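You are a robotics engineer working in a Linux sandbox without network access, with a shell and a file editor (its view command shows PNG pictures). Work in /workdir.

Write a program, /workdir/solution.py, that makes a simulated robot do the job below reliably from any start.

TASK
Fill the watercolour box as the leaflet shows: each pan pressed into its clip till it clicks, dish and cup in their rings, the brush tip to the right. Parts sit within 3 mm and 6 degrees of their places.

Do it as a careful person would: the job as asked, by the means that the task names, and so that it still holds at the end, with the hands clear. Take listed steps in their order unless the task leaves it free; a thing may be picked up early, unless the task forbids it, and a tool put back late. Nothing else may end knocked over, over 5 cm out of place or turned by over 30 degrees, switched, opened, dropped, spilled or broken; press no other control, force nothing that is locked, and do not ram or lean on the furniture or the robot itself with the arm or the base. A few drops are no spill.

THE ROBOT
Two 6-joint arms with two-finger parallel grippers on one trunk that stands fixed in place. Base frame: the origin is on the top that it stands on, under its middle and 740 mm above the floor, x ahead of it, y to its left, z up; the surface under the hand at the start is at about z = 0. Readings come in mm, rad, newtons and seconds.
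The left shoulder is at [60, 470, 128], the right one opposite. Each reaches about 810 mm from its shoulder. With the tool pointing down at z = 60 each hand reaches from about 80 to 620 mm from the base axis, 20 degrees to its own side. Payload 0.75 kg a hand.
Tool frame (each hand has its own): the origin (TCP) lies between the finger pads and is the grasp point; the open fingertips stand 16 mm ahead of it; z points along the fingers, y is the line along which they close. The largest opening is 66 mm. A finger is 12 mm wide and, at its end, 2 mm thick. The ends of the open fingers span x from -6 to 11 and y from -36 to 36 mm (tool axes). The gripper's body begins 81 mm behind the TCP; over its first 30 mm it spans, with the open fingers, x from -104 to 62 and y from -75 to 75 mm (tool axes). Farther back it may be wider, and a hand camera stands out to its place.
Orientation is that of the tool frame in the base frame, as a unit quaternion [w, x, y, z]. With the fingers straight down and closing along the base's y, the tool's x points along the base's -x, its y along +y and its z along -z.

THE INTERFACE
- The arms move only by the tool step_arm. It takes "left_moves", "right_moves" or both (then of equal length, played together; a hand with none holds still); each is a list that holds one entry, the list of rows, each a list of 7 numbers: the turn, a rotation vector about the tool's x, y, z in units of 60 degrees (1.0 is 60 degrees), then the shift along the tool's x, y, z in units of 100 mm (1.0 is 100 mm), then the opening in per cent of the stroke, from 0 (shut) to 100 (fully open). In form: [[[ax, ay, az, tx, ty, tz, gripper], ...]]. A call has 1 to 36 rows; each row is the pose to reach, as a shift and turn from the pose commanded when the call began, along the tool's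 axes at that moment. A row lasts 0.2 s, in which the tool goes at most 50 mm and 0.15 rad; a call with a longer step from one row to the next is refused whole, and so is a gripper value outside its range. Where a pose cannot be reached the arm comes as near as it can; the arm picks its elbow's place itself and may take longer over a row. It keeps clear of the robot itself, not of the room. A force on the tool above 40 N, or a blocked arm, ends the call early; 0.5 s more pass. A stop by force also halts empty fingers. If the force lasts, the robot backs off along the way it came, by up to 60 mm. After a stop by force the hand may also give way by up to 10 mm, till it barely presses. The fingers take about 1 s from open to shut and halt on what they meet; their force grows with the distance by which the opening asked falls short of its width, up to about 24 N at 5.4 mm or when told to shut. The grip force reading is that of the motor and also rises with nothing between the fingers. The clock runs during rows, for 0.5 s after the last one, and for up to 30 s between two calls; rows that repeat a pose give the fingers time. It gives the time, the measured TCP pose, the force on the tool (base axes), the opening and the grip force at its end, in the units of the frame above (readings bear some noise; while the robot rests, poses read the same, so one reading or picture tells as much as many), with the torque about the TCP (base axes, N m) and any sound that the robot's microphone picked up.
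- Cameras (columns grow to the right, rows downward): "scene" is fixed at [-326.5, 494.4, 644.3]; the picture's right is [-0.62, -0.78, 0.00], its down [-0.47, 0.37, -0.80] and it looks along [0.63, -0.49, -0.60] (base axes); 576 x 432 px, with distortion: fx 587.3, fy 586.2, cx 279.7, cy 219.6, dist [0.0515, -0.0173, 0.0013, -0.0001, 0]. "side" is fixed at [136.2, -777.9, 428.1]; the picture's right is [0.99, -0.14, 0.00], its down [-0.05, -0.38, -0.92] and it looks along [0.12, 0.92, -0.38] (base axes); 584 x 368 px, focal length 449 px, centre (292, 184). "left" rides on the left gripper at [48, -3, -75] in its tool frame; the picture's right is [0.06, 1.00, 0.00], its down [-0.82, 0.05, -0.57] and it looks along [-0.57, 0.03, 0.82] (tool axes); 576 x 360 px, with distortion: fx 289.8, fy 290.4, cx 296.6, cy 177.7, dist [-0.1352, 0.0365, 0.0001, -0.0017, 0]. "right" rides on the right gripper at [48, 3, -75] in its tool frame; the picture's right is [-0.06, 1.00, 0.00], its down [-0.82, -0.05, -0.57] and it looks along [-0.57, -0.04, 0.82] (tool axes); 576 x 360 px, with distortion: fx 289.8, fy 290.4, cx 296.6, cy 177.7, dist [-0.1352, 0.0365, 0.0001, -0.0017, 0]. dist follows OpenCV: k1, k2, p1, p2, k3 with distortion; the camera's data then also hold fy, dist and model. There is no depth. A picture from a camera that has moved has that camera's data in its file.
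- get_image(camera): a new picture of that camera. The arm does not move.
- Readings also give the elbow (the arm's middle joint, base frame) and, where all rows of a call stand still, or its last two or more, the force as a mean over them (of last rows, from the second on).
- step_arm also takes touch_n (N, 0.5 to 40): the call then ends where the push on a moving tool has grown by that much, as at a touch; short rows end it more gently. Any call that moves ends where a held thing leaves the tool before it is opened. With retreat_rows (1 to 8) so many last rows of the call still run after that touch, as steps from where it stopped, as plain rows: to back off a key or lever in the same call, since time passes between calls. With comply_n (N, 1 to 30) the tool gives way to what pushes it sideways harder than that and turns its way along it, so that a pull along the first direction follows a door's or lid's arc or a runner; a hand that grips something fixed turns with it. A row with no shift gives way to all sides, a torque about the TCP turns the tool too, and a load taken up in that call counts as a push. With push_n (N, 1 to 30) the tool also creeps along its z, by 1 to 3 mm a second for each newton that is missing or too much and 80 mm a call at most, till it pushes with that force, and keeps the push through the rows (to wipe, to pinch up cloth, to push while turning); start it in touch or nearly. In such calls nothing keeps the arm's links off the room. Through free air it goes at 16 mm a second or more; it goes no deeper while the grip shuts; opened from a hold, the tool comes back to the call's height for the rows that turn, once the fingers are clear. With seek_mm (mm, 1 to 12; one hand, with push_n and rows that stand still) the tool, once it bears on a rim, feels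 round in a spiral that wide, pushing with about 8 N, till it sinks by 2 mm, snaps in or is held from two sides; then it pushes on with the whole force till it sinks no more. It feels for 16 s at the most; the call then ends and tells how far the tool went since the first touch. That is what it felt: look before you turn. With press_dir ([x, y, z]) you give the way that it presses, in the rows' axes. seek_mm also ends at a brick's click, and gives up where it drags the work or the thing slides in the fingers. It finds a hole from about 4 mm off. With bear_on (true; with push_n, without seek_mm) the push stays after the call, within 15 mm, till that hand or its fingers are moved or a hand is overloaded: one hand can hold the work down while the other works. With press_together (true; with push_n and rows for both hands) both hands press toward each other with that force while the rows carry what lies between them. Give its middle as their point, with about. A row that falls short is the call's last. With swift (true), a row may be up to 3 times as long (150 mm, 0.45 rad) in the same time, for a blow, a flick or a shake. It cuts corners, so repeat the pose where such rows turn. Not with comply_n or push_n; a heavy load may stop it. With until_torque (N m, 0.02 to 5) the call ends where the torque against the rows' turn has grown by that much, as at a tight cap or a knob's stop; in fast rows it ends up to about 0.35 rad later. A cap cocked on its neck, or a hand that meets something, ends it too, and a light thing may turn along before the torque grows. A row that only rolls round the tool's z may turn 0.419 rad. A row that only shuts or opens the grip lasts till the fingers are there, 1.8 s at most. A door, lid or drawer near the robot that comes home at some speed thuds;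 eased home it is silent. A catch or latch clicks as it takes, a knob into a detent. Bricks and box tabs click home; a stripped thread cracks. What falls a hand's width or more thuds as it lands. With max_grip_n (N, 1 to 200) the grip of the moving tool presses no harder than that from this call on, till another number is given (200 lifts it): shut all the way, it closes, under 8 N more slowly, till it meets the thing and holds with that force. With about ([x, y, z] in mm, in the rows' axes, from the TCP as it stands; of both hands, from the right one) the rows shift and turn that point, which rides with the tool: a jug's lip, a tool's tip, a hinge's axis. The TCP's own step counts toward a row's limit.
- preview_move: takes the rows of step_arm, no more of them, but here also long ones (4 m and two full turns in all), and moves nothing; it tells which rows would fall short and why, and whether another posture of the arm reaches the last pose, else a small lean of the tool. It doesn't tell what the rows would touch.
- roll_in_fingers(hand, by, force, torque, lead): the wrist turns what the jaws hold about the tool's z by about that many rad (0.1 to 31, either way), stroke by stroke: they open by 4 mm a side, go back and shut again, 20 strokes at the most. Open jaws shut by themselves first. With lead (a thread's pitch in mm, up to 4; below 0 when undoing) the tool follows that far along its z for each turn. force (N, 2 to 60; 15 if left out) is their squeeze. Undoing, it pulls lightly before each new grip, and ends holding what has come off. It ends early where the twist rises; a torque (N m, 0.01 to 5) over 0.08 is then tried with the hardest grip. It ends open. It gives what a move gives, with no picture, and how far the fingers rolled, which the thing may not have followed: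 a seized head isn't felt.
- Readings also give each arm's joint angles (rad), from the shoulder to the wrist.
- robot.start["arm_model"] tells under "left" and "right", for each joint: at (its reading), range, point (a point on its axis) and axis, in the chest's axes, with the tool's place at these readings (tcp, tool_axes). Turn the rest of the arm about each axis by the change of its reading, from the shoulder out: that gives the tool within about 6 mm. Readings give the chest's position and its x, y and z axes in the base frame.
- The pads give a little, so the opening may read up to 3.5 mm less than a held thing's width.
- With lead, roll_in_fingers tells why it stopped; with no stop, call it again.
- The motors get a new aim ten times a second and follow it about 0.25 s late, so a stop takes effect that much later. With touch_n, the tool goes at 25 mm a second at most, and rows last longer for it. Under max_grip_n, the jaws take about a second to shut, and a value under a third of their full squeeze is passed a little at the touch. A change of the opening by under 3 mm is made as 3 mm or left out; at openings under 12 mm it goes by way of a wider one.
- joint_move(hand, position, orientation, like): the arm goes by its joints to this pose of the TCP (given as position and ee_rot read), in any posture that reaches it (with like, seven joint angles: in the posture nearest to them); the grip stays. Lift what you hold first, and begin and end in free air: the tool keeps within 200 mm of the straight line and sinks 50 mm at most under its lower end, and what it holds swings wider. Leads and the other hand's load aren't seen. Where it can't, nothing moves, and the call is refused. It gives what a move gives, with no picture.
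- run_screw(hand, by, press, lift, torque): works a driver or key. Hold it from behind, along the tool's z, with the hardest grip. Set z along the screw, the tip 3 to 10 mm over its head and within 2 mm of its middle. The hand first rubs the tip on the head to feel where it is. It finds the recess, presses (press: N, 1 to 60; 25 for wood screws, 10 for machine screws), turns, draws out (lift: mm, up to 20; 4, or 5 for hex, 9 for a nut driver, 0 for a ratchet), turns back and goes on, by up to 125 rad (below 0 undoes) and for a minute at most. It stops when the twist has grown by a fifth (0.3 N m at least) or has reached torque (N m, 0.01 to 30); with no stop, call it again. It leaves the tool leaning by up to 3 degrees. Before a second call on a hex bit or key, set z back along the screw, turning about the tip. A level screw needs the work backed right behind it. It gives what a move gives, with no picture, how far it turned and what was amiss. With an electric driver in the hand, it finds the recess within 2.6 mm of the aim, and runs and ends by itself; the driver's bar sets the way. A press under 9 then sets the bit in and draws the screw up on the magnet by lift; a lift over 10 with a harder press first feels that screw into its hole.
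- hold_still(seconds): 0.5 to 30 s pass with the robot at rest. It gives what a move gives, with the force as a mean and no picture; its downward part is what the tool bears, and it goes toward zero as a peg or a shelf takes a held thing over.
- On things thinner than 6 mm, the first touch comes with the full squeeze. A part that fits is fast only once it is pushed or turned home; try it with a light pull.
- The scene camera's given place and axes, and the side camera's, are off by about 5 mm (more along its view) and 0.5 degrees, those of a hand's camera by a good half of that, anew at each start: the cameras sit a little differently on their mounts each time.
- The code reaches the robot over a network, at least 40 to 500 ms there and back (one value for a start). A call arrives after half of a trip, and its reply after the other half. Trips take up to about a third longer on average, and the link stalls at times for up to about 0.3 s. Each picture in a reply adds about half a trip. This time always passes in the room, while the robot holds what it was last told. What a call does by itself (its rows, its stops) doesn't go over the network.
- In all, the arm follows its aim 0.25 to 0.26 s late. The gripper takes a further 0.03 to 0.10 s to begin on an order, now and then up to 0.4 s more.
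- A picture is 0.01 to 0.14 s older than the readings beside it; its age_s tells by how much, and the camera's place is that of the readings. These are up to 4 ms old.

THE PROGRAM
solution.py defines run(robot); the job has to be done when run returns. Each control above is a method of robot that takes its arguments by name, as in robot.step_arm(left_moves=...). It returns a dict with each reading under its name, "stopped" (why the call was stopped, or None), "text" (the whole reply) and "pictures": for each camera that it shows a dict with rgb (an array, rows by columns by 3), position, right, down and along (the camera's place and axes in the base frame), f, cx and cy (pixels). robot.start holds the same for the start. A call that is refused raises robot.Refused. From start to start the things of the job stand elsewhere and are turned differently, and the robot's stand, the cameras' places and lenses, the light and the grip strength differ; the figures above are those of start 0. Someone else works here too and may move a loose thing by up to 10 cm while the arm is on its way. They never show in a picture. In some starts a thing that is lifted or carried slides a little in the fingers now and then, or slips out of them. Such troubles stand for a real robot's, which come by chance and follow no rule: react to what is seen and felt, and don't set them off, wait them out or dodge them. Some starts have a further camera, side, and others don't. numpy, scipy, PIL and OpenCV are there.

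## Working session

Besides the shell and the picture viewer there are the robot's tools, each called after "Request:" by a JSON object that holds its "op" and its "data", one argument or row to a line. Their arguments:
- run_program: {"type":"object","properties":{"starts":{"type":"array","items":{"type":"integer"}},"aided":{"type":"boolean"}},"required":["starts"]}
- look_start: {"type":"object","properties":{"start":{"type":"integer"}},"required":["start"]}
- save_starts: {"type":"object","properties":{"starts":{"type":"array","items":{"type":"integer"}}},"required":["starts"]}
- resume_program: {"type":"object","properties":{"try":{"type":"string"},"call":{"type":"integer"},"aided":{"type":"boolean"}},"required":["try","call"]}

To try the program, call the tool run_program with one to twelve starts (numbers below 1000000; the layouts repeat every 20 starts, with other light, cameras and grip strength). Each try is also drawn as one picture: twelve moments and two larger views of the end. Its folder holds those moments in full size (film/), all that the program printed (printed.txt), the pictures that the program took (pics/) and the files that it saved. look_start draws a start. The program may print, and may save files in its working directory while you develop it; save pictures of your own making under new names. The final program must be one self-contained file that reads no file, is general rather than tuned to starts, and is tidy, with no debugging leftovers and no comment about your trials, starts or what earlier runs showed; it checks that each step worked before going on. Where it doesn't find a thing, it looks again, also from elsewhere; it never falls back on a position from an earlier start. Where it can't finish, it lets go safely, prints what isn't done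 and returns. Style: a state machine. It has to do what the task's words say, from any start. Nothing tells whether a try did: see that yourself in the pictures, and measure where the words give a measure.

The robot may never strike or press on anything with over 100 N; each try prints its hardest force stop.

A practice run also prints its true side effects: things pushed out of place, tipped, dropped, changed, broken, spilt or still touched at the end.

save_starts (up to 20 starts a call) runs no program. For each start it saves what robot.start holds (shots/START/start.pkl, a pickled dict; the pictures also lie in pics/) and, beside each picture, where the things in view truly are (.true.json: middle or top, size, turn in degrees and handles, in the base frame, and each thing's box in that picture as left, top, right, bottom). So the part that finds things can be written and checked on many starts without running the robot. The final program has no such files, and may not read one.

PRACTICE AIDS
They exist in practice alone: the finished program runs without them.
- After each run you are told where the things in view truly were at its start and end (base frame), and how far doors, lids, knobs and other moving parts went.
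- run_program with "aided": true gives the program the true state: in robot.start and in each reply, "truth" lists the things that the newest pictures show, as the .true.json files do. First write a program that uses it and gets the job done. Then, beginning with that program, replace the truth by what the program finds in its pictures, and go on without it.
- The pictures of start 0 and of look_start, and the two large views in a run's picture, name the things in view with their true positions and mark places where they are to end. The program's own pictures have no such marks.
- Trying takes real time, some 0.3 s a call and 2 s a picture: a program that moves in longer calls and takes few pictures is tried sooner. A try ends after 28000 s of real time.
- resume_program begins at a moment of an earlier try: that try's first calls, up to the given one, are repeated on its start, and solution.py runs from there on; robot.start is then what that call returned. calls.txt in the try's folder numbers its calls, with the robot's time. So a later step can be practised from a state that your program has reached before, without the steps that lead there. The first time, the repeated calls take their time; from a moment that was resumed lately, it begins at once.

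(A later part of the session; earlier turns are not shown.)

```bash
cd /workdir && cat src/a_core.py src/b_models.py
```

```text
"""Fill the watercolour box: ten pans, the dish, the cup and the brush.

Lengths are in mm, poses are 4 x 4 matrices in the base frame, and a twist is a
shift and a rotation vector. The hand cameras measure each thing against a model
of its edges; the box doubles as the target on which the arms are calibrated.
"""
import re
from collections import Counter, namedtuple
from itertools import product

import cv2
import numpy as np
from scipy.optimize import linear_sum_assignment

X, Y, Z = np.eye(3)
DEG = np.pi / 180


# ---------------------------------------------------------------- geometry

def pose(rotation=np.eye(3), position=(0, 0, 0)):
    T = np.eye(4)
    T[:3, :3], T[:3, 3] = rotation, position
    return T


def shift(x, y, z):
    return pose(position=(x, y, z))


def turn(axis, angle):
    return pose(cv2.Rodrigues(np.asarray(axis, float) * angle)[0])


def twist(x):
    return pose(cv2.Rodrigues(np.array(x[3:6], float))[0], x[:3])


def untwist(T):
    R = T[:3, :3]
    sine = np.array([R[2, 1] - R[1, 2], R[0, 2] - R[2, 0], R[1, 0] - R[0, 1]]) / 2
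    angle = np.arctan2(np.linalg.norm(sine), (np.trace(R) - 1) / 2)
    vector = sine / np.sinc(angle / np.pi) if angle < 3 else cv2.Rodrigues(R.copy())[0].ravel()
    return np.r_[T[:3, 3], vector]


def inv(T):
    return pose(T[:3, :3].T, -T[:3, :3].T @ T[:3, 3])


def place(T, points):
    return np.asarray(points, float) @ T[:3, :3].T + T[:3, 3]


def adjoint(T):
    """Takes a twist in the frame T to the frame that T is given in."""
    R = T[:3, :3]
    return np.block([[R, np.cross(T[:3, 3], R.T).T], [np.zeros((3, 3)), R]])


def unit(v):
    return v / (np.linalg.norm(v, axis=-1, keepdims=True) + 1e-12)


def wrap(angle):
    return (angle + np.pi) % (2 * np.pi) - np.pi


def heading(v):
    return np.arctan2(v[1], v[0])


def between(a, b):
    return np.arccos(np.clip(unit(a) @ unit(b), -1, 1))


def nearest_rotation(M):
    u, _, vt = np.linalg.svd(M)
    return u @ np.diag([1, 1, np.linalg.det(u @ vt)]) @ vt


def from_quaternion(q):
    v = np.array(q[1:], float)
    return turn(unit(v), 2 * np.arctan2(np.linalg.norm(v), q[0]))[:3, :3]


def to_quaternion(T):
    vector = untwist(T)[3:]
    half = np.linalg.norm(vector) / 2
    return [float(np.cos(half)), *map(float, unit(vector) * np.sin(half))]


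def downward(position, yaw=0.0, lean=0.0):
    """The tool pointing down; its camera looks along yaw, and lean swings the tip that way."""
    return shift(*position) @ turn(Z, yaw) @ turn(Y, np.pi - lean)


def spread(mm, degrees):
    """The covariance of a twist from its standard deviations."""
    return np.diag(np.r_[np.ones(3) * mm, np.ones(3) * degrees * DEG] ** 2)


def turned(cov, T):
    """A twist's covariance in the axes of the frame T."""
    axes = adjoint(pose(T[:3, :3]))
    return axes.T @ cov @ axes


def grid(*axes):
    return np.array(list(product(*axes)), float)


def around(reach, step):
    return np.arange(-reach, reach + step / 2, step)


# ---------------------------------------------------------------- pictures

def camera_pose(picture):
    axes = np.array([picture['right'], picture['down'], picture['along']], float).T
    return pose(nearest_rotation(axes), picture['position'])


class View:
    """A picture with the pose of its camera and a mask of what must not be used in it."""

    def __init__(self, picture, T):
        self.T = T
        self.rgb = cv2.GaussianBlur(np.asarray(picture['rgb'], np.float32), (0, 0), 0.6)
        self.focal = np.array([picture['f'], picture.get('fy', picture['f'])])
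        self.centre = np.array([picture['cx'], picture['cy']])
        self.dist = np.array(picture.get('dist', np.zeros(5)), float)
        self.mask = np.zeros(self.rgb.shape[:2], np.uint8)
        self.white = max(np.percentile(self.rgb[:170].mean(2), 98), 60.0)

    @property
    def eye(self):
        return self.T[:3, 3]

    def project(self, points):
        """Pixels of points; those far outside the field of view stay outside the picture."""
        c = (np.asarray(points, float) - self.eye) @ self.T[:3, :3]
        depth = np.maximum(c[..., 2], np.hypot(c[..., 0], c[..., 1]) / 2.2 + 1e-9)
        x, y = c[..., 0] / depth, c[..., 1] / depth
        k1, k2, p1, p2, k3 = self.dist
        r2 = x * x + y * y
        gain = 1 + r2 * (k1 + r2 * (k2 + r2 * k3))
        u = x * gain + 2 * p1 * x * y + p2 * (r2 + 2 * x * x)
        v = y * gain + 2 * p2 * x * y + p1 * (r2 + 2 * y * y)
        return np.stack([u, v], -1) * self.focal + self.centre

    def flat(self, pixels):
        """Pixels as x / z and y / z in the camera's frame."""
        seen = ((np.asarray(pixels, float) - self.centre) / self.focal).reshape(-1, 1, 2)
        return cv2.undistortPointsIter(seen, np.eye(3), self.dist, None, None, (3, 30, 1e-8))[:, 0]

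    def rays(self, pixels):
        flat = self.flat(pixels)
        return unit(np.c_[flat, np.ones(len(flat))]) @ self.T[:3, :3].T

    def on_level(self, pixels, z):
        rays = self.rays(pixels)
        return self.eye + rays * ((z - self.eye[2]) / np.minimum(rays[:, 2], -0.05))[:, None]

    def sample(self, pixels, image=None, method=cv2.INTER_LINEAR):
        """Values at a table (rows, columns, 2) of pixels."""
        return cv2.remap(self.rgb if image is None else image, pixels.astype(np.float32), None,
                         method, borderMode=cv2.BORDER_REPLICATE)

    def usable(self, pixels, mask=None):
        mask = self.mask if mask is None else mask
        last = np.array(mask.shape[::-1]) - 3
        inner = np.clip(pixels, 2, last)
        index = np.rint(inner).astype(int)
        return (inner == pixels).all(-1) & (mask[index[..., 1], index[..., 0]] == 0)

    def covering(self, bodies, margin=3):
        """The view's mask with the outlines of convex bodies added."""
        mask = self.mask.copy()
        for points in bodies:
            if ((points - self.eye) @ self.T[:3, 2]).min() > 1:
                hull = cv2.convexHull(np.rint(self.project(points)).astype(np.int32))
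                cv2.fillConvexPoly(mask, hull, 1)
                cv2.polylines(mask, [hull], True, 1, 2 * margin)
        return mask


# ---------------------------------------------------------------- fitting edges

# Points on the edges of a model, the way that each edge runs, the way across it, and
# which side is the brighter: +1 the one that 'across' points to, -1 the other, 0 unknown.
Edges = namedtuple('Edges', 'points along across bright')
# A fitted pose, the covariance of its twist, the share of the edges in view that lie
# where they should, and the number of those.
Fit = namedtuple('Fit', 'T cov score count')


def line(a, b, across, bright, pitch=2.0):
    a, b = np.asarray(a, float), np.asarray(b, float)
    count = max(2, int(np.linalg.norm(b - a) / pitch) + 1)
    ones = np.ones((count, 1))
    return Edges(np.linspace(a, b, count), ones * unit(b - a), ones * across, ones[:, 0] * bright)


def circle(centre, radius, bright, count=48):
    angles = np.arange(count) * 2 * np.pi / count
    out = np.c_[np.cos(angles), np.sin(angles), np.zeros(count)]
    return Edges(np.asarray(centre) + radius * out, np.cross(Z, out), out, np.full(count, float(bright)))


def join(parts):
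    return Edges(*map(np.concatenate, zip(*parts)))


def only(edges, keep):
    return Edges(*(field[keep] for field in edges))


def drawn(view, model, T, mask):
    """The model's edges in view, their pixels, and the pixel normals toward the bright side."""
    edges = model(place(inv(T), view.eye))
    pixels = view.project(place(T, edges.points))
    keep = view.usable(pixels, mask)
    edges, pixels = only(edges, keep), pixels[keep]
    along = unit(view.project(place(T, edges.points + 0.3 * edges.along)) - pixels)
    normals = along[:, ::-1] * [1, -1]
    across = view.project(place(T, edges.points + 0.3 * edges.across)) - pixels
    side = np.where((across * normals).sum(1) < 0, -1, 1) * np.where(edges.bright < 0, -1, 1)
    return edges, pixels, normals * side[:, None]


def find_edges(view, edges, pixels, normals, reach, mask):
    """Along each normal: the offset of the likeliest edge, its weight and its sense."""
    steps = np.arange(-reach - 1, reach + 1.01, 0.5)
    spots = pixels[:, None] + steps[:, None] * normals[:, None]
    profile = view.sample(spots, method=cv2.INTER_CUBIC)
    slope = profile[:, 2:] - profile[:, :-2]
    pale = profile.min(2)
    sense = np.where(pale[:, 2:] < pale[:, :-2], -1.0, 1.0)
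    strength = np.sqrt((slope ** 2).mean(2)) / view.white
    strength *= np.where(edges.bright[:, None] == 0, 1, sense)
    before, middle, after = strength[:, :-2], strength[:, 1:-1], strength[:, 2:]
    steps = steps[2:-2]
    merit = middle / (abs(middle) + 0.06) * np.exp(-0.5 * (steps / reach) ** 2)
    merit *= (middle >= before) & (middle > after) & (middle > 0.014)
    merit *= view.usable(spots[:, 2:-2], mask)
    best = np.arange(len(pixels)), merit.argmax(1)
    bend = np.minimum(before[best] - 2 * middle[best] + after[best], -1e-9)
    offset = steps[best[1]] + np.clip(0.25 * (before[best] - after[best]) / bend, -0.5, 0.5)
    weight = (merit[best] > 0) * middle[best] / (abs(middle[best]) + 0.04)
    return offset, weight, sense[:, 1:-1][best]


def fit(view, model, prior, cov, reaches=(6, 4, 3, 2, 2), mask=None, start=None):
    """Fits a model's pose to the picture, with a Gaussian prior on its twist.

    Blur and glare move each edge toward its dark side; that is fitted along with the pose.
    """
    known = np.zeros((7, 7))
    known[:6, :6], known[6, 6] = np.linalg.inv(cov), 4.0
    state = np.r_[np.zeros(6) if start is None else untwist(inv(prior) @ start), 0.0]
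    nudges = np.r_[np.full(3, 0.05), np.full(3, 0.001)]
    for reach in reaches:
        T = prior @ twist(state)
        edges, pixels, normals = drawn(view, model, T, mask)
        if len(pixels) < 12:
            return Fit(prior, cov, 0.0, 0)
        offset, weight, sense = find_edges(view, edges, pixels, normals, reach, mask)
        nudged = [prior @ twist(state[:6] + d) for d in np.diag(nudges)]
        J = np.array([((view.project(place(N, edges.points)) - pixels) * normals).sum(1)
                      for N in nudged]).T / nudges
        J = np.c_[J, -sense]
        offset += sense * state[6]
        step = np.zeros(7)
        for scale in (reach, reach / 2, reach / 4, reach / 4):
            weighted = J.T * (weight / (1 + ((offset - J @ step) / scale) ** 2))
            information = weighted @ J + known
            step = np.linalg.solve(information, weighted @ offset - known @ state)
        state += step
    good = (weight > 0) & (abs(offset - J @ step) < 0.8)
    return Fit(prior @ twist(state), np.linalg.inv(information)[:6, :6], good.mean(), int(good.sum()))


def contrasts(view, model, T, twists, blur, mask=None):
    """For each of the poses T @ twist, how much contrast the model's edges meet there."""
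    edges, _, normals = drawn(view, model, T, mask)
    if len(normals) < 12:
        return np.zeros(len(twists))
    every = slice(None, None, len(normals) // 300 + 1)
    edges, normals = only(edges, every), normals[every]
    grey = cv2.GaussianBlur(view.rgb.min(2), (0, 0), blur) * (blur / view.white)
    slopes = np.dstack(np.gradient(grey)[::-1])
    poses = np.array([T @ twist(x) for x in twists])
    pixels = view.project(edges.points @ poses[:, :3, :3].transpose(0, 2, 1) + poses[:, None, :3, 3])
    contrast = (view.sample(pixels, slopes) * normals).sum(2)
    contrast = np.where(edges.bright == 0, abs(contrast), contrast)
    return (np.tanh(contrast / 0.08) * view.usable(pixels, mask)).sum(1)


def sweep(views, model, T, twists, blur=1.5, mask=None):
    """Of the poses T @ twist, the one whose edges meet the most contrast in all views."""
    total = sum(contrasts(view, model, T, twists, blur, mask) for view in views)
    return T @ twist(twists[total.argmax()]) if total.any() else T


# ---------------------------------------------------------------- the gripper

# 'The tip' is the frame with the tool's axes midway between the ends of the fingers.
TIP = shift(3, 0, 16)
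FULL_OPENING = 66.0


def finger_edges(opening):
    parts = []
    for side in (1, -1):
        y = side * opening / 2
        parts += [line((5.4, y + side * 2.8, -2), (13.1, y + side * 19, -40), X, 1, 1.5),
                  line((3.5, y, 0), (-3.5, y, 0), -side * Y, 1, 0.7),
                  line((-5.7, y + side * 0.2, -2), (-18.9, y + side * 3.8, -40), -side * Y, 1, 1.5)]
    return join(parts)


def finger_bodies(opening, length):
    """The corners of both fingers, from their ends to that far back."""
    corners = [(5, 0, 0), (5, 2, 0), (-5, 0, 0), (-5, 2, 0)]
    corners += [(x, y, -length) for x in (5 + 0.2 * length, -5 - 0.35 * length)
                for y in (0.05 * length, 2 + 0.43 * length)]
    return [(np.array(corners) + [0, opening / 2, 0]) * [1, side, 1] for side in (1, -1)]


def gripper_shadow(opening):
    """The convex parts of the gripper that its own camera sees."""
    rack = grid((-20, 30), (opening / 2 + 4, opening / 2 + 60), (-70, -66))
    rack[rack[:, 0] < 0, 2] += 30
    return finger_bodies(opening, 70) + [rack, rack * [1, -1, 1]]


# ---------------------------------------------------------------- the box

# The box's frame lies on the table under its middle; the rings are toward -y, on the right.
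BOARD_TOP, FLOOR, RAIL, RIM = 12.0, 16.1, 19.9, 20.7
BOX_HALF = np.array([78.0, 108.0])
ROWS, COLUMNS = (44.0, -12.0), (82.0, 56.0, 30.0, 4.0, -22.0)
DISH_RING, CUP_RING = (42.1, -72.6), (-18.0, -72.6)
HOLDERS = ((-55.5, 0.0), (-55.5, 60.0))


def box_walls():
    """The top edges of the box's walls, and the height of the foot of those that show there."""
    walls = []
    for inset, facing, foot in ((0, 1, np.nan), (3, -1, FLOOR)):
        x, y = BOX_HALF - inset
        for s in (1, -1):
            walls += [(line((s * x, -100, RIM), (s * x, 100, RIM), s * facing * X, 1, 2.5), foot),
                      (line((-70, s * y, RIM), (70, s * y, RIM), s * facing * Y, 1, 2.5), foot)]
    plain = []
    for x, s in product(ROWS, (1, -1)):
        plain.append(line((x + s * 18.6, -34, RAIL), (x + s * 18.6, 94, RAIL), s * X, 1, 3))
        for y in COLUMNS:
            plain.append(line((x + s * 15.6, y - 6, RAIL), (x + s * 15.6, y + 6, RAIL), -s * X, 1, 3))
        for y in 95 - 26 * np.arange(6) + s * 2.85:
            plain.append(line((x - 11, y, RAIL - 0.2), (x + 11, y, RAIL - 0.2), s * Y, 1, 2))
    for centre, radius in ((DISH_RING, 25.9), (CUP_RING, 17.9)):
        inner = circle((*centre, RIM + 0.2), radius, 1, 40)
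        plain += [inner._replace(across=-inner.across), circle((*centre, RIM + 0.2), radius + 1.8, 1, 40)]
    walls += [(edges, np.nan) for edges in plain]
    return join(e for e, _ in walls), np.concatenate([np.full(len(e.points), z) for e, z in walls])


BOX_WALLS, BOX_FEET = box_walls()


def box_edges(eye):
    """A wall turned away shows its top edge; the black rim, seen from inside, its foot."""
    facing = ((eye - BOX_WALLS.points) * BOX_WALLS.across).sum(1) > 0
    points = BOX_WALLS.points.copy()
    points[facing, 2] = BOX_FEET[facing]
    return only(BOX_WALLS._replace(points=points), ~np.isnan(points[:, 2]))


def rim_edges(eye):
    edges = box_edges(eye)
    return only(edges, (abs(edges.points[:, :2]) > BOX_HALF - 3.5).any(1) & (
        (edges.points * edges.across).sum(1) < 0))


def box_guesses(view, near, count=3):
    """Where, seen from above, a bright field of the box's size has a dark border."""
    pitch, half = 3.0, 110
    steps = np.arange(-half, half + 1) * pitch
    plan = grid(steps, steps, [RAIL]).reshape(len(steps), len(steps), 3)
    inward = (BOX_HALF - 3 - abs(plan[half - 45:half + 46, half - 45:half + 46, :2])).min(2)
    template = ((inward > 1) & (inward < 13)) * 1.0 - ((inward < -1) & (inward > -13))
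    template = (template - template[template != 0].mean() * abs(template)).astype(np.float32)
    found = []
    for yaw in np.arange(-40, 41, 4) * DEG:
        frame = shift(*near[:2], 0) @ turn(Z, yaw)
        pixels = view.project(place(frame, plan))
        bright = np.tanh((view.sample(pixels).min(2) / view.white - 0.55) / 0.12)
        match = cv2.filter2D((bright * view.usable(pixels)).astype(np.float32), -1, template,
                             borderType=cv2.BORDER_CONSTANT)
        i, j = np.unravel_index(match.argmax(), match.shape)
        found.append((match.max(), frame @ shift(steps[i], steps[j], 0)))
    return [T for _, T in sorted(found, key=lambda item: -item[0])[:count]]


# ---------------------------------------------------------------- the board and the leaflet

BOARD_HALF = np.array([140.0, 350.0])
# The leaflet's frame is at the middle of its foot; it leans back, toward +x.
LEAFLET_HALF, LEAFLET_LEAN = np.array([210.0, 152.0]), 29.5 * DEG


def board_edges(eye):
    x, y = BOARD_HALF
    return join(edges for s in (1, -1) for edges in (
        line((s * x, -y, BOARD_TOP), (s * x, y, BOARD_TOP), s * X, 1, 6),
        line((-x, s * y, BOARD_TOP), (x, s * y, BOARD_TOP), s * Y, 1, 6)))


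def leaflet_edges(eye):
    foot, slope = LEAFLET_HALF[0] * Y, turn(Y, LEAFLET_LEAN)[:3, 2]
    sides = [line(s * foot, s * foot + 150 * slope, -s * Y, 1, 4) for s in (1, -1)]
    return join(sides + [line(-foot, foot, X, 1, 4)])
```

```bash
cd /workdir && cat src/d_things.py
```

```text
# ---------------------------------------------------------------- the things

# A thing's frame is at its middle, with z up as it sits in the box and x along its length.
PAN_HALF = np.array([15.0, 9.5, 6.0])
PAINT = np.array([13.75, 8.27, 6.0])
CORNERS = grid((-1, 1), (-1, 1), (-1, 1))
FERRULE, BUTT = -29.7, 76.5


def pan_lines():
    axes, outline = np.eye(3), []
    for k, first, second in product(range(3), (1, -1), (1, -1)):
        faces = np.array([first * axes[(k + 1) % 3], second * axes[(k + 2) % 3]])
        out, run = faces.sum(0), axes[k] * (PAN_HALF[k] - 1.2)
        middle = np.clip(out * PAN_HALF, (-14.75, -9.27, -5.0), (14.75, 9.27, 5.9))  # rounded edges
        outline.append((faces, line(middle - run, middle + run, out, -1, 1.0)))
    paint = []
    for k, side in product((0, 1), (1, -1)):
        middle, run = (side * axes[k] + Z) * PAINT, axes[1 - k] * (PAINT[1 - k] - 1.2)
        paint.append(line(middle - run, middle + run, side * axes[k], 1, 1.0))
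    return outline, join(paint)


PAN_OUTLINE, PAINT_OUTLINE = pan_lines()


def pan_edges(eye):
    """The outline, and within it the paint or the creases around the bottom."""
    parts = []
    for faces, edges in PAN_OUTLINE:
        facing = (faces @ eye - abs(faces) @ PAN_HALF) / np.linalg.norm(eye)
        if (facing > 0).sum() == 1:
            parts.append(edges)
        elif facing.min() > 0.2 and faces[:, 2].min() < 0:
            parts.append(edges._replace(bright=0 * edges.bright))
    return join(parts + [PAINT_OUTLINE] * int(unit(eye - PAINT * Z)[2] > 0.2))


def round_outline(eye, radius, half, bright):
    parts = []
    for end in (1, -1):
        ring = circle(end * half * Z, radius, bright, 90)
        outline = (ring.across @ eye > radius) != (end * eye[2] > half)
        parts.append(only(ring._replace(across=ring.across + end * Z), outline))
    off_axis = np.hypot(*eye[:2])
    for side in (1, -1) if off_axis > radius else ():
        out = turn(Z, heading(eye) + side * np.arccos(radius / off_axis))[:3, 0]
        parts.append(line(radius * out - (half - 1) * Z, radius * out + (half - 1) * Z, out, bright, 1.5))
    return parts


def dish_edges(eye):
    mouth = [circle(7.7 * Z, 21.6, 1, 70)] * int(unit(eye)[2] > 0.3)
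    return join(round_outline(eye, 24.3, 7.7, -1) + mouth)


def cup_outline(eye):
    return join(round_outline(eye, 16.4, 16.8, 1))


def cup_edges(eye):
    """The copper mirrors the table where it is seen at a glance, so there only the mouth counts."""
    outline, facing = cup_outline(eye), unit(eye - 17 * Z)[2]
    if facing < 0.2:
        return outline
    wall = only(outline, (outline.points[:, 2] < 14) & (facing < 0.8))
    return join([circle(16.8 * Z, 15.4, 1, 90), wall])


def brush_edges(eye):
    side = unit(np.cross(X, eye))
    near = np.cross(side, X)
    parts = [line(FERRULE * X + 4.4 * near - 2 * side, FERRULE * X + 4.4 * near + 2 * side, -X, 1, 0.4),
             line(BUTT * X - 1.5 * side, BUTT * X + 1.5 * side, X, 1, 0.4)]
    outline = ((-73, 1.8, -62, 4.2), (-61, 4.3, -54, 4.3), (-28, 4.8, 61, 4.8), (63, 4.6, 75, 2.95))
    for (a, first, b, last), s in product(outline, (1, -1)):
        parts.append(line(a * X + s * first * side, b * X + s * last * side, s * side, 1, 1.5))
    return join(parts)


def round_hull(radius, half):
    return np.concatenate([circle(z * Z, radius, 0, 16).points for z in (half, -half)])


# half: half its size; hull: points on its outside; edges, on_white: its model, and that over the box;
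# spins: the turns about z that leave it as it was; rests: the ways in which it can lie;
# depths: how far above its middle the fingers may end while it is put in the box, best first;
# beyond: how far past its middle they reach to set it down elsewhere.
Kind = namedtuple('Kind', 'name half hull edges on_white spins rests depths beyond')
UPRIGHT, OVER = np.eye(4), turn(X, np.pi)
ROUND_SPINS = [turn(Z, angle) for angle in np.arange(0, 360, 15) * DEG]
ROUND_RESTS = [UPRIGHT, OVER] + [spin @ turn(Y, np.pi / 2) for spin in ROUND_SPINS[::3]]
PAN_RESTS = [UPRIGHT, OVER] + [rest for s in (1, -1) for rest in (
    turn(X, s * np.pi / 2), turn(Z, np.pi / 2) @ turn(Y, s * np.pi / 2))]
BRUSH_HULL = grid(around(76, 9.5), (-5, 5), (-5, 5))
PAN = Kind('pan', PAN_HALF, CORNERS * PAN_HALF, pan_edges, pan_edges,
           ROUND_SPINS[::12], PAN_RESTS, (0.8,), -1.0)
DISH = Kind('dish', np.array([24.5, 24.5, 8.0]), round_hull(24.5, 8), dish_edges, dish_edges,
            ROUND_SPINS, ROUND_RESTS, (0.3,), 3.0)
CUP = Kind('cup', np.array([16.5, 16.5, 17.0]), round_hull(16.5, 17), cup_edges, cup_outline,
           ROUND_SPINS, ROUND_RESTS, (2.0, 8.0), 5.0)
BRUSH = Kind('brush', np.array([76.5, 5.0, 5.0]), BRUSH_HULL, brush_edges, brush_edges,
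             [UPRIGHT], [UPRIGHT], (-5.0, -3.5), 2.0)

# The leaflet's order: the far row of pans from the left, the near row, dish, cup and brush.
COLOURS = {'yellow': (230, 206, 28), 'orange': (231, 119, 22), 'red': (211, 36, 30),
           'pink': (228, 126, 156), 'violet': (120, 52, 142), 'blue': (48, 71, 175),
           'teal': (29, 160, 155), 'green': (53, 140, 38), 'brown': (130, 66, 30), 'black': (42, 37, 34)}
HOMES = {name: (PAN, shift(x, y, FLOOR + 6)) for name, (x, y) in zip(COLOURS, product(ROWS, COLUMNS))}
HOMES.update(dish=(DISH, shift(*DISH_RING, FLOOR + 8)), cup=(CUP, shift(*CUP_RING, FLOOR + 17)),
             brush=(BRUSH, shift(HOLDERS[0][0], 19.0, 27.0) @ turn(Z, np.pi / 2)))


class Thing:
    """A thing as it was seen: its pose, how well it fitted, how good that sight was, and its paint."""

    def __init__(self, kind, T, score=0.0, quality=0.0, paint=None):
        self.kind, self.T, self.score, self.quality, self.paint = kind, T, score, quality, paint
        self.side_views = None

    @property
    def middle(self):
        return self.T[:3, 3]

    @property
    def known(self):
        return self.kind is not PAN or self.paint is not None

    @property
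    def hull(self):
        return place(self.T, self.kind.hull)

    def is_at(self, point):
        """Whether a point lies within its footprint."""
        return (abs(place(inv(self.T), (*point[:2], self.middle[2]))) < self.kind.half + 4).all()


# ---------------------------------------------------------------- finding the things

LYING, TILTED = spread(np.array([6, 6, 0.8]), np.array([1.5, 1.5, 12])), spread(5, 12)
DISC = np.concatenate([circle((0, 0, 0), r, 0, int(30 * r)).points for r in (0.2, 0.4, 0.6, 0.78)])
Patch = namedtuple('Patch', 'look pixel length width yaw')


def vividness(rgb):
    return 1 - (rgb.min(-1) + 10) / (rgb.max(-1) + 10)


def patches(view):
    """The compact patches that stand out as white, as vivid or as a hole in white."""
    found = []
    for look, image, levels in (('vivid', vividness(view.rgb), np.arange(0.72, 0.3, -0.06)),
                                ('white', view.rgb.min(2), np.arange(60, 250, 10))):
        for level in levels:
            shown = ((image > level) & (view.mask == 0)).astype(np.uint8)
            contours, tree = cv2.findContours(shown, cv2.RETR_CCOMP, cv2.CHAIN_APPROX_SIMPLE)
            for index, contour in enumerate(contours):
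                area, hull, hole = cv2.contourArea(contour), cv2.convexHull(contour), tree[0, index, 3] >= 0
                if area < 100 or area < 0.8 * cv2.contourArea(hull) or (hole and look == 'vivid'):
                    continue
                flat = view.on_level(hull[:, 0], 22.0)[:, :2].astype(np.float32)
                middle, size, angle = cv2.minAreaRect(flat)
                patch = Patch('hole' if hole else look, view.project((*middle, 22.0)), max(size), min(size),
                              (angle + 90 * (size[1] > size[0])) * DEG)
                if not any(other.look == patch.look and np.hypot(*(other.pixel - patch.pixel)) < 3
                           and abs(other.width / patch.width - 1) < 0.2 for other in found):
                    found.append(patch)
    return found


def resting(view, table, kind, patch, rotation, spot=(0, 0, 0), lift=0.0):
    """The pose of a thing that lies on whatever is under it, with a spot of it on a patch."""
    T = turn(Z, patch.yaw) @ rotation
    spot, height = place(T, spot), lift - place(T, kind.hull)[:, 2].min()
    ground = table.ground(view.on_level([patch.pixel], BOARD_TOP + height + spot[2])[0] - spot)
    return shift(*(view.on_level([patch.pixel], ground + height + spot[2])[0] - spot)) @ T


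def guesses(view, table, patch):
    """What a patch may be: for each kind that has its size, the poses to try."""
    def sized(shortest, longest, narrowest, widest):
        return shortest < patch.length < longest and narrowest < patch.width < widest

    def lying(kind):
        return kind, [resting(view, table, kind, patch, rest) for rest in kind.rests]

    if patch.look != 'white' and sized(19, 34, 10, 22):
        yield PAN, [resting(view, table, PAN, patch, UPRIGHT, PAINT * Z)]
    if patch.look == 'white' and sized(18, 44, 9, 34):
        yield lying(PAN)
    if patch.look == 'white' and sized(43, 70, 15, 62):
        yield lying(DISH)
    if patch.look == 'vivid' and sized(28, 68, 26, 52):
        yield lying(CUP)
    if patch.look == 'vivid' and sized(55, 125, 6, 17):
        spots = (FERRULE + patch.length / 2, BUTT - patch.length / 2)
        yield BRUSH, [resting(view, table, BRUSH, patch, spin, x * X, lift)
                      for spin, x, lift in product(ROUND_SPINS[::12], spots, (0, 6))]


def merit(found):
    """The edges that were found, less those that are missing."""
    return found.count * (2 - 1 / max(found.score, 0.1))


def settled(T, noise):
    """The pose without a tilt that is too small to be real."""
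    k = abs(T[2, :3]).argmax()
    up = T[:3, k] * np.sign(T[2, k])
    tilt = between(up, Z)
    return T if tilt > noise else pose(turn(unit(np.cross(up, Z)), tilt)[:3, :3] @ T[:3, :3], T[:3, 3])


def end_seen(view, kind, T):
    """How squarely a thing's top (above 0) or bottom (below 0) faces the camera, and its colours."""
    eye = place(inv(T), view.eye)
    end = np.sign(eye[2]) * kind.half[2] * Z
    pixels = view.project(place(T, DISC * kind.half + end))
    pixels = pixels[view.usable(pixels)]
    if abs(eye[2]) < kind.half[2] or len(pixels) < len(DISC) / 2:
        return 0.0, None
    return unit(eye - end)[2], view.sample(pixels[None])[0]


def right_way_up(view, kind, T):
    """From -1 to 1, whether the end in view looks as it should: painted or hollow on top, else plain."""
    facing, colours = end_seen(view, kind, T)
    if colours is None or kind not in (PAN, CUP):
        return 0.0
    if kind is PAN:
        colour = np.median(colours, axis=0)
        top = max(vividness(colour) - 0.33, 0.28 - colour.max() / view.white) / 0.08
    else:
        darkest, brightest = np.percentile(colours[:, 0] + 1, (8, 92))
        top = (0.65 - darkest / brightest) / 0.15
    return np.clip(top, -1, 1) * np.clip(facing / 0.2, -1, 1)


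def explain(view, table, kind, poses):
    """The thing that fits the picture best from these poses, or None. Only a step can tilt it."""
    def rating(found):
        return merit(found) + 6 * found.T[2, 2] + 30 * right_way_up(view, kind, found.T)

    distance = np.linalg.norm(poses[0][:3, 3] - view.eye)
    reaches = (min(12, int(1500 / distance)), 4, 3, 2, 2)
    best = max((fit(view, kind.edges, T, turned(LYING, T), reaches) for T in poses), key=rating)
    uneven = table.uneven(kind, best.T[:3, 3])
    if uneven and 0.35 < best.score < 0.88:
        tilt = np.arctan(BOARD_TOP / kind.half[0] / 1.5)
        starts = [pose((turn(spin[:3, 0], tilt) @ best.T)[:3, :3], best.T[:3, 3]) for spin in ROUND_SPINS[::4]]
        tilted = max((fit(view, kind.edges, T, TILTED, (4,) + reaches[1:]) for T in starts), key=rating)
        best = tilted if tilted.score > max(0.8, best.score + 0.1) else best
    whole = len(kind.edges(place(inv(best.T), view.eye)).points)
    if best.score < 0.68 or best.count < 0.4 * whole:
        return None
    T = settled(best.T, 7 * DEG if uneven else np.pi)
    facing, colours = end_seen(view, kind, T)
    paint = np.median(colours, axis=0) if kind is PAN and facing > 0.45 and T[2, 2] > 0.65 else None
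    telling = 1 if kind is BRUSH else min(1, 0.3 + 2 * abs(facing))
    return Thing(kind, T, best.score, telling * merit(best) / whole / distance, paint)


def triangulated(table, thing, views):
    """A thing's pose from several views, which tell its height better than one does."""
    T, cov = thing.T, turned(spread(4, np.array([3, 3, 6])), thing.T)
    for view in views:
        found = fit(view, thing.kind.edges, T, cov, (8, 5, 3, 2, 2))
        if found.score < 0.7:
            return thing.T
        T, cov = found.T, found.cov + spread(0.3, 0.2)
    return settled(T, 4 * DEG if table.uneven(thing.kind, T[:3, 3]) else np.pi)


def found_again(view, table, thing):
    """A thing near the pose that it had before, or None."""
    shifts = grid(around(12, 1.5), around(12, 1.5), (0,), (0,), (0,), around(8, 4) * DEG)
    T = sweep([view], thing.kind.edges, thing.T, shifts @ adjoint(pose(thing.T[:3, :3])), 2.0)
    again = explain(view, table, thing.kind, [T] + [T @ OVER] * int(right_way_up(view, thing.kind, T) < -0.3))
    if again is not None:
        again.quality = max(1.15 * again.quality, thing.quality * (again.score > 0.8))
    return again


def find_things(view, table, kinds, expected=(), inside=False):
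    """The loose things in a view. White patches in the box count only where inside is set."""
    found = [thing for thing in (found_again(view, table, thing) for thing in expected) if thing]
    for patch in sorted(patches(view), key=lambda patch: patch.look == 'white'):
        point = view.on_level([patch.pixel], 22.0)[0]
        known = [thing for thing in found if thing.score > 0.9 and thing.T[2, 2] > 0.9]
        if (table.open_to_search(point, inside or patch.look != 'white') and unit(view.eye - point)[2] > 0.55
                and not any(thing.is_at(point) for thing in known)):
            found += filter(None, (explain(view, table, kind, poses)
                                   for kind, poses in guesses(view, table, patch) if kind in kinds))
    return sifted(found)


def sifted(things):
    """Of things that were seen in the same place, the one that was seen best."""
    kept = []
    for thing in sorted(things, key=lambda thing: -thing.quality):
        same = [other for other in kept if other.is_at(thing.middle) or thing.is_at(other.middle)
                or other.kind is thing.kind is not PAN]
        if not same:
            kept.append(thing)
    return kept


def name_colours(paints):
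    """Which colour each paint is, under the light that explains them all best."""
    casts = np.exp(grid(around(0.2, 0.1), [0], around(0.2, 0.1)))
    shades = around(0.24, 0.08)
    seen = np.log(np.array(paints) + 40.0)
    best = np.inf, None, None
    for level, cast in product(np.exp(around(0.7, 0.1)), casts):
        expected = np.exp(shades)[:, None, None] * level * cast * np.array(list(COLOURS.values()))
        misses = ((seen[:, None, None] - np.log(np.minimum(expected, 255) + 40)) ** 2).sum(3)
        costs = (misses + 0.5 * shades[:, None] ** 2).min(1)
        rows, columns = linear_sum_assignment(costs)
        total = costs[rows, columns].sum() + 0.3 * (np.log(cast) ** 2).sum() + 0.02 * np.log(level) ** 2
        if total < best[0]:
            best = total, costs, zip(rows, columns)
    return {list(COLOURS)[column]: row for row, column in best[2] if best[1][row, column] < 0.25}
```

```bash
cd /workdir && cat src/c_arm.py
```

```text
# ---------------------------------------------------------------- the arms

class Trouble(Exception):
    """A step didn't work out."""


class OutOfReach(Trouble):
    """The robot didn't let the hand go as far as it was told."""


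class Arm:
    """One arm: where its tip truly is, and how to get it there against friction and sag."""

    JOINTS = [0, 1, 3, 4, 5, 6]
    # How far the readings may be off: the tool's seat, joint zeros, joint flex, the arm's foot.
    DOUBT = np.r_[[0.7] * 3, [0.005] * 3, [0.025] * 6, [0.02] * 6, [3.0] * 3, [0.008] * 3]
    STIFFNESS = np.array([300.0, 300.0, 300.0, 45.0, 45.0, 45.0]) * 1000

    def __init__(self, robot, side):
        self.robot, self.side = robot, side
        start, model = robot.start, robot.start['arm_model'][side]
        chest = np.array(start['chest position'], float)
        self.zero = np.array(model['at'], float)[self.JOINTS]
        self.limits = np.array(model['range'], float)[self.JOINTS]
        self.pivots = np.array(model['point'], float)[self.JOINTS] + chest
        self.axes = unit(np.array(model['axis'], float)[self.JOINTS])
        self.flange = pose(nearest_rotation(np.array(model['tool_axes'], float).T), model['tcp'] + chest)
        self.shoulder = self.pivots[0]
        self.errors = np.zeros(len(self.DOUBT))
        # For each joint: where it comes to rest off its command, by an offset, sag and friction.
        self.slack = np.c_[np.zeros(6), [0, 15, 10, 0, 0, 0], [5.5, 13, 10, 3.5, 4, 6]] / 1000
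        self.slack_cov = np.array([np.diag([2e-3, 1e-2, 3e-3]) ** 2] * 6)
        self.q = self.home = np.array(start[side + '_joint angles'], float)[self.JOINTS]
        self.opening, self.clicked, self.knows_mount = FULL_OPENING, False, False
        self.take(start)
        self.command, self.goal, self.in_step = self.reading, self.tip, False
        self.read_mount = inv(self.reading) @ camera_pose(start['pictures'][side])
        self.mount = inv(TIP) @ self.read_mount
        self.find_fingers(start['pictures'][side])

    # kinematics

    def chain(self, q):
        """The TCP's pose at these joint angles, and each joint's twist in the base frame."""
        R, p, pivots, axes = np.eye(3), np.zeros(3), np.zeros((6, 3)), np.zeros((6, 3))
        for j in range(6):
            pivots[j], axes[j] = R @ self.pivots[j] + p, R @ self.axes[j]
            R = R @ cv2.Rodrigues(self.axes[j] * (q[j] - self.zero[j]))[0]
            p = pivots[j] - R @ self.pivots[j]
        return pose(R, p) @ self.flange, np.r_[np.cross(pivots, axes).T, axes.T]

    def load(self, q):
        """How hard the weight of the hand pulls on each joint, about 1 at the most."""
        T, screws = self.chain(q)
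        x, y, _ = place(T, (0, 0, -80))
        return -(screws[2] + screws[3] * y - screws[4] * x) / 500

    def true_chain(self, q):
        e = self.errors
        T, screws = self.chain(q + e[6:12] + e[12:18] * self.load(q))
        foot = shift(*self.shoulder) @ twist(e[18:]) @ shift(*-self.shoulder)
        return foot @ T @ TIP @ twist(e[:6]), screws

    def error_twists(self):
        """How the tip moves with each of the errors, as twists in the base frame."""
        T, screws = self.true_chain(self.q)
        return np.c_[adjoint(T), screws, screws * self.load(self.q), adjoint(shift(*self.shoulder))]

    def solve(self, goal, q=None, chain=None):
        """The joint angles that bring the tip to a pose, or None."""
        chain = chain or self.true_chain
        if q is None:
            q = self.home.copy()
            swing = wrap(heading(goal[:3, 3] - self.shoulder) - heading(chain(q)[0][:3, 3] - self.shoulder))
            q[0] += swing * self.axes[0, 2]
            left = inv(chain(q)[0]) @ goal
            q[5] += (np.arctan2(left[1, 0] - left[0, 1], left[0, 0] + left[1, 1])
                     * (self.axes[5] @ self.flange[:3, 2]))
        scale = np.array([1, 1, 1, 200, 200, 200])
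        for _ in range(25):
            T, screws = chain(q)
            miss = untwist(inv(T) @ goal) * scale
            if abs(miss).max() < 0.01:
                return np.r_[q[:5], wrap(q[5])]
            J = adjoint(inv(T)) @ screws * scale[:, None]
            step = np.linalg.solve(J.T @ J + np.eye(6), J.T @ miss)
            q = q + step / max(1, abs(step).max() / 0.35)
        return None

    def room(self, goal):
        """How far, in rad, the arm stays from its limits and from full stretch at a pose."""
        q = self.solve(goal)
        if q is None:
            return -1.0
        return min((q - self.limits[:, 0]).min(), (self.limits[:, 1] - q).min(), q[2] - 0.3, q[4] - 0.3)

    # readings

    def take(self, reply):
        self.reply = reply
        for sound in re.findall('snap|click|pop', str(reply.get('heard'))):
            self.clicked = sound != 'pop'
        self.width = float(reply[self.side + '_gripper_width'])
        self.force = np.array(reply.get(self.side + '_mean force', reply[self.side + '_force']), float)
        self.q = np.array(reply[self.side + '_joint angles'], float)[self.JOINTS]
        self.read(pose(from_quaternion(reply[self.side + '_ee_rot']), reply[self.side + '_position']))

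    def read(self, reading):
        self.reading = reading
        q = self.solve(reading, self.q, self.chain)
        self.q = self.q if q is None else q

    @property
    def tip(self):
        return self.true_chain(self.q)[0]

    def view_of(self, picture):
        view = View(picture, self.tip @ self.mount)
        view.mask = view.covering([place(self.tip, body) for body in gripper_shadow(self.width)], 2)
        return view

    def look(self):
        picture = self.robot.get_image(camera=self.side)['pictures'][self.side]
        self.picture = picture  #D
        self.read(camera_pose(picture) @ inv(self.read_mount))
        if not self.knows_mount and self.width > FULL_OPENING - 2:
            self.find_fingers(picture)
        return self.view_of(picture)

    def find_fingers(self, picture):
        """Finds how the camera sits on the hand from the outline of the open fingers."""
        view, edges = View(picture, inv(TIP) @ self.read_mount), finger_edges(self.width)
        shifts = grid(around(7, 1), around(7, 1), around(7, 2), [0], [0], [0])
        start = sweep([view], lambda eye: edges, np.eye(4), shifts)
        found = fit(view, lambda eye: edges, np.eye(4), spread(3, 0.3), start=start)
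        if found.score > 0.88:
            self.mount, self.knows_mount = inv(found.T) @ view.T, True

    # moving

    def resume(self):
        """Makes the pose that the robot counts its rows from a known one again."""
        angles = np.insert(self.q, 2, 0.0)
        goal = self.chain(self.commanded(self.q, np.zeros(6)))[0]
        self.take(self.robot.joint_move(hand=self.side, position=goal[:3, 3].tolist(),
                                        orientation=to_quaternion(goal), like=angles.tolist()))
        self.command, self.in_step = goal, not self.reply['stopped']

    def terms(self, q, way):
        return np.c_[np.ones(6), self.load(q), -way]

    def commanded(self, q, way):
        """The command under which joints that move that way come to rest at q."""
        return q - (self.slack * self.terms(q, way)).sum(1)

    def learn_slack(self, aimed, way, moved):
        for j, terms in enumerate(self.terms(aimed, way)):
            miss = self.q[j] - aimed[j]
            if abs(moved[j]) > 0.015 and abs(way[j]) == 1 and abs(miss) < 0.04:
                cov = self.slack_cov[j] + np.eye(3) * 4e-4 ** 2
                gain = cov @ terms / (terms @ cov @ terms + 3e-3 ** 2)
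                self.slack[j] += gain * miss
                self.slack_cov[j] = cov - np.outer(gain, terms @ cov)

    def play(self, commands):
        """Sends TCP poses as rows, in as many calls as they need."""
        poses, last = [], self.command
        for T in commands:
            step = untwist(inv(last) @ T)
            count = int(max(np.linalg.norm(step[:3]) / 46, np.linalg.norm(step[3:]) / 0.145)) + 1
            poses += [last @ twist(step * k / count) for k in range(1, count + 1)]
            last = T
        while poses:
            count = min(36, len(poses)) if len(poses) < 20 else min(20, len(poses) - 2)
            batch, poses = poses[:count], poses[count:]
            steps = [untwist(inv(self.command) @ T) for T in batch]
            rows = [[*(x[3:] / (60 * DEG)), *(x[:3] / 100), 100 * self.opening / FULL_OPENING] for x in steps]
            self.take(self.robot.step_arm(**{self.side + '_moves': [np.array(rows).tolist()]}))
            self.command = batch[-1]
            if self.reply['stopped'] or 'out of reach' in self.reply['text']:
                self.command, self.in_step = self.reading, False
                if self.reply['stopped']:
                    raise Trouble(f'the {self.side} arm was stopped: {self.reply["stopped"]}')
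                raise OutOfReach(f'the {self.side} arm had to keep clear of the robot')

    def path(self, goals, pace):
        """Joint angles and their ways along straight lines of the tip, about pace mm apart."""
        steps, q = [], self.q
        for goal in goals:
            first, last = q, self.solve(goal)
            if last is None or (last < self.limits[:, 0]).any() or (last > self.limits[:, 1]).any():
                return None
            origin = self.true_chain(first)[0]
            length = np.linalg.norm(goal[:3, 3] - origin[:3, 3])
            swing = max(np.linalg.norm(untwist(inv(origin) @ goal)[3:]), abs(last - first)[3:].max())
            count = int(max(length, swing * 280) / pace) + 1
            for share in np.arange(1, count + 1) / count:
                rough = first + (last - first) * share
                T = self.true_chain(rough)[0]
                T[:3, 3] = origin[:3, 3] + (goal[:3, 3] - origin[:3, 3]) * share
                exact = self.solve(T, rough)
                exact = rough if exact is None or abs(exact - rough).max() > 1 else exact
                steps.append((exact, np.clip((exact - q) * count / 0.002, -1, 1)))
                q = exact
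        return steps, last - first

    def move(self, *goals, pace=34.0, hold=0):
        self.goal, path = goals[-1], self.path(goals, pace)
        if path is None:
            raise OutOfReach(f'a pose is out of reach for the {self.side} arm')
        steps, moved = path
        commands = [self.chain(self.commanded(q, way))[0] for q, way in steps]
        self.play(commands + commands[-1:] * hold)
        self.learn_slack(*steps[-1], moved)

    def reach(self, goal, sideways, upward, pace=8.0, moves=3):
        """Moves to a pose, and corrects the miss that friction leaves until it is within these bounds."""
        for _ in range(moves):
            self.move(goal, pace=pace)
            miss = self.miss(goal)
            note('   reach', miss)  #D
            if np.hypot(*miss[:2]) < sideways and abs(miss[2]) < upward:
                return
        if np.linalg.norm(miss) > 5:
            raise Trouble(f'the {self.side} arm fell short')

    def press(self, point, force):
        """Pushes down on a point that the hand touches, by winding up each soft joint for its share."""
        wind = force * self.true_chain(self.q)[1].T @ np.r_[-Z, np.cross(Z, point)] / self.STIFFNESS
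        loose = self.commanded(self.q, np.clip(wind / 0.003, -1, 1))
        self.play([self.chain(loose + wind * share)[0] for share in (0.5, 1, 1, 1)])

    def miss(self, goal):
        return goal[:3, 3] - self.tip[:3, 3]

    def grip(self, opening):
        self.opening = opening
        self.play([self.command])

    def aimed(self, point, yaw, lean, distance):
        """The pose from which the camera has a point in the free upper half of its picture."""
        spot = self.mount[:3, 3] + distance * np.array([-np.sin(20 * DEG), 0, np.cos(20 * DEG)])
        return downward(point, yaw, lean) @ shift(*-spot)


class Calibration:
    """A Kalman filter for the errors of both arms and for the place of the box."""

    def __init__(self, arms):
        self.arms = arms
        self.box = shift(250, -40, 0)
        self.cov = np.diag(np.r_[Arm.DOUBT, Arm.DOUBT, 100, 100, 0.3] ** 2)
        self.level = np.eye(6)[:, [0, 1, 5]]

    def columns(self, arm):
        return np.arange(len(Arm.DOUBT)) + len(Arm.DOUBT) * self.arms.index(arm)

    def loosen(self, mm, degrees):
        self.cov[-3:, -3:] += np.diag([mm, mm, degrees * DEG]) ** 2

    def expect(self, arm, box):
        """How the box's seen pose depends on the unknowns, and how far off it may be."""
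        H = np.zeros((6, len(self.cov)))
        H[:, self.columns(arm)] = -adjoint(inv(box)) @ arm.error_twists()
        H[:, -3:] = self.level
        to_box = adjoint(inv(box) @ arm.tip)
        return H, H @ self.cov @ H.T + to_box @ spread(0.5, 0.15) @ to_box.T

    def measure(self, arm, view, box, start):
        S = self.expect(arm, box)[1]
        outline = fit(view, rim_edges, box, S, (14, 10, 6, 4), start=start)
        return fit(view, box_edges, box, S, (4, 3, 2, 2), start=outline.T)

    def track(self, arm, view):
        """The box in a view, searched for around its expected place."""
        values, vectors = np.linalg.eigh(self.expect(arm, self.box)[1])
        random = np.random.default_rng(0).normal(size=(1500, 6)) * np.sqrt(values) @ vectors.T
        starts = self.box, sweep([view], box_edges, self.box, random, 2.5)
        return max((self.measure(arm, view, self.box, T) for T in starts), key=lambda f: f.count)

    def search(self, arm, view):
        """The box anywhere in a view; its expected place is moved there if it is found."""
        tries = [(T, self.measure(arm, view, T, T)) for T in box_guesses(view, self.box[:3, 3])]
        guess, found = max(tries, key=lambda item: item[1].count)
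        if self.sure(found):
            self.box = guess
        return guess, found

    @staticmethod
    def sure(found):
        return found.score > 0.42 and found.count > 130

    def update(self, arm, found):
        H, S = self.expect(arm, self.box)
        seen = untwist(inv(self.box) @ found.T)
        gain = self.cov @ H.T @ np.linalg.inv(S)
        change = gain @ seen
        self.cov = self.cov - gain @ (S - found.cov) @ gain.T
        self.cov += np.diag(np.r_[Arm.DOUBT, Arm.DOUBT, 20, 20, 0.03] ** 2) * (seen[3:] @ seen[3:]) / 4
        for each in self.arms:
            each.errors = each.errors + change[self.columns(each)]
        self.box = self.box @ twist(self.level @ change[-3:])
```

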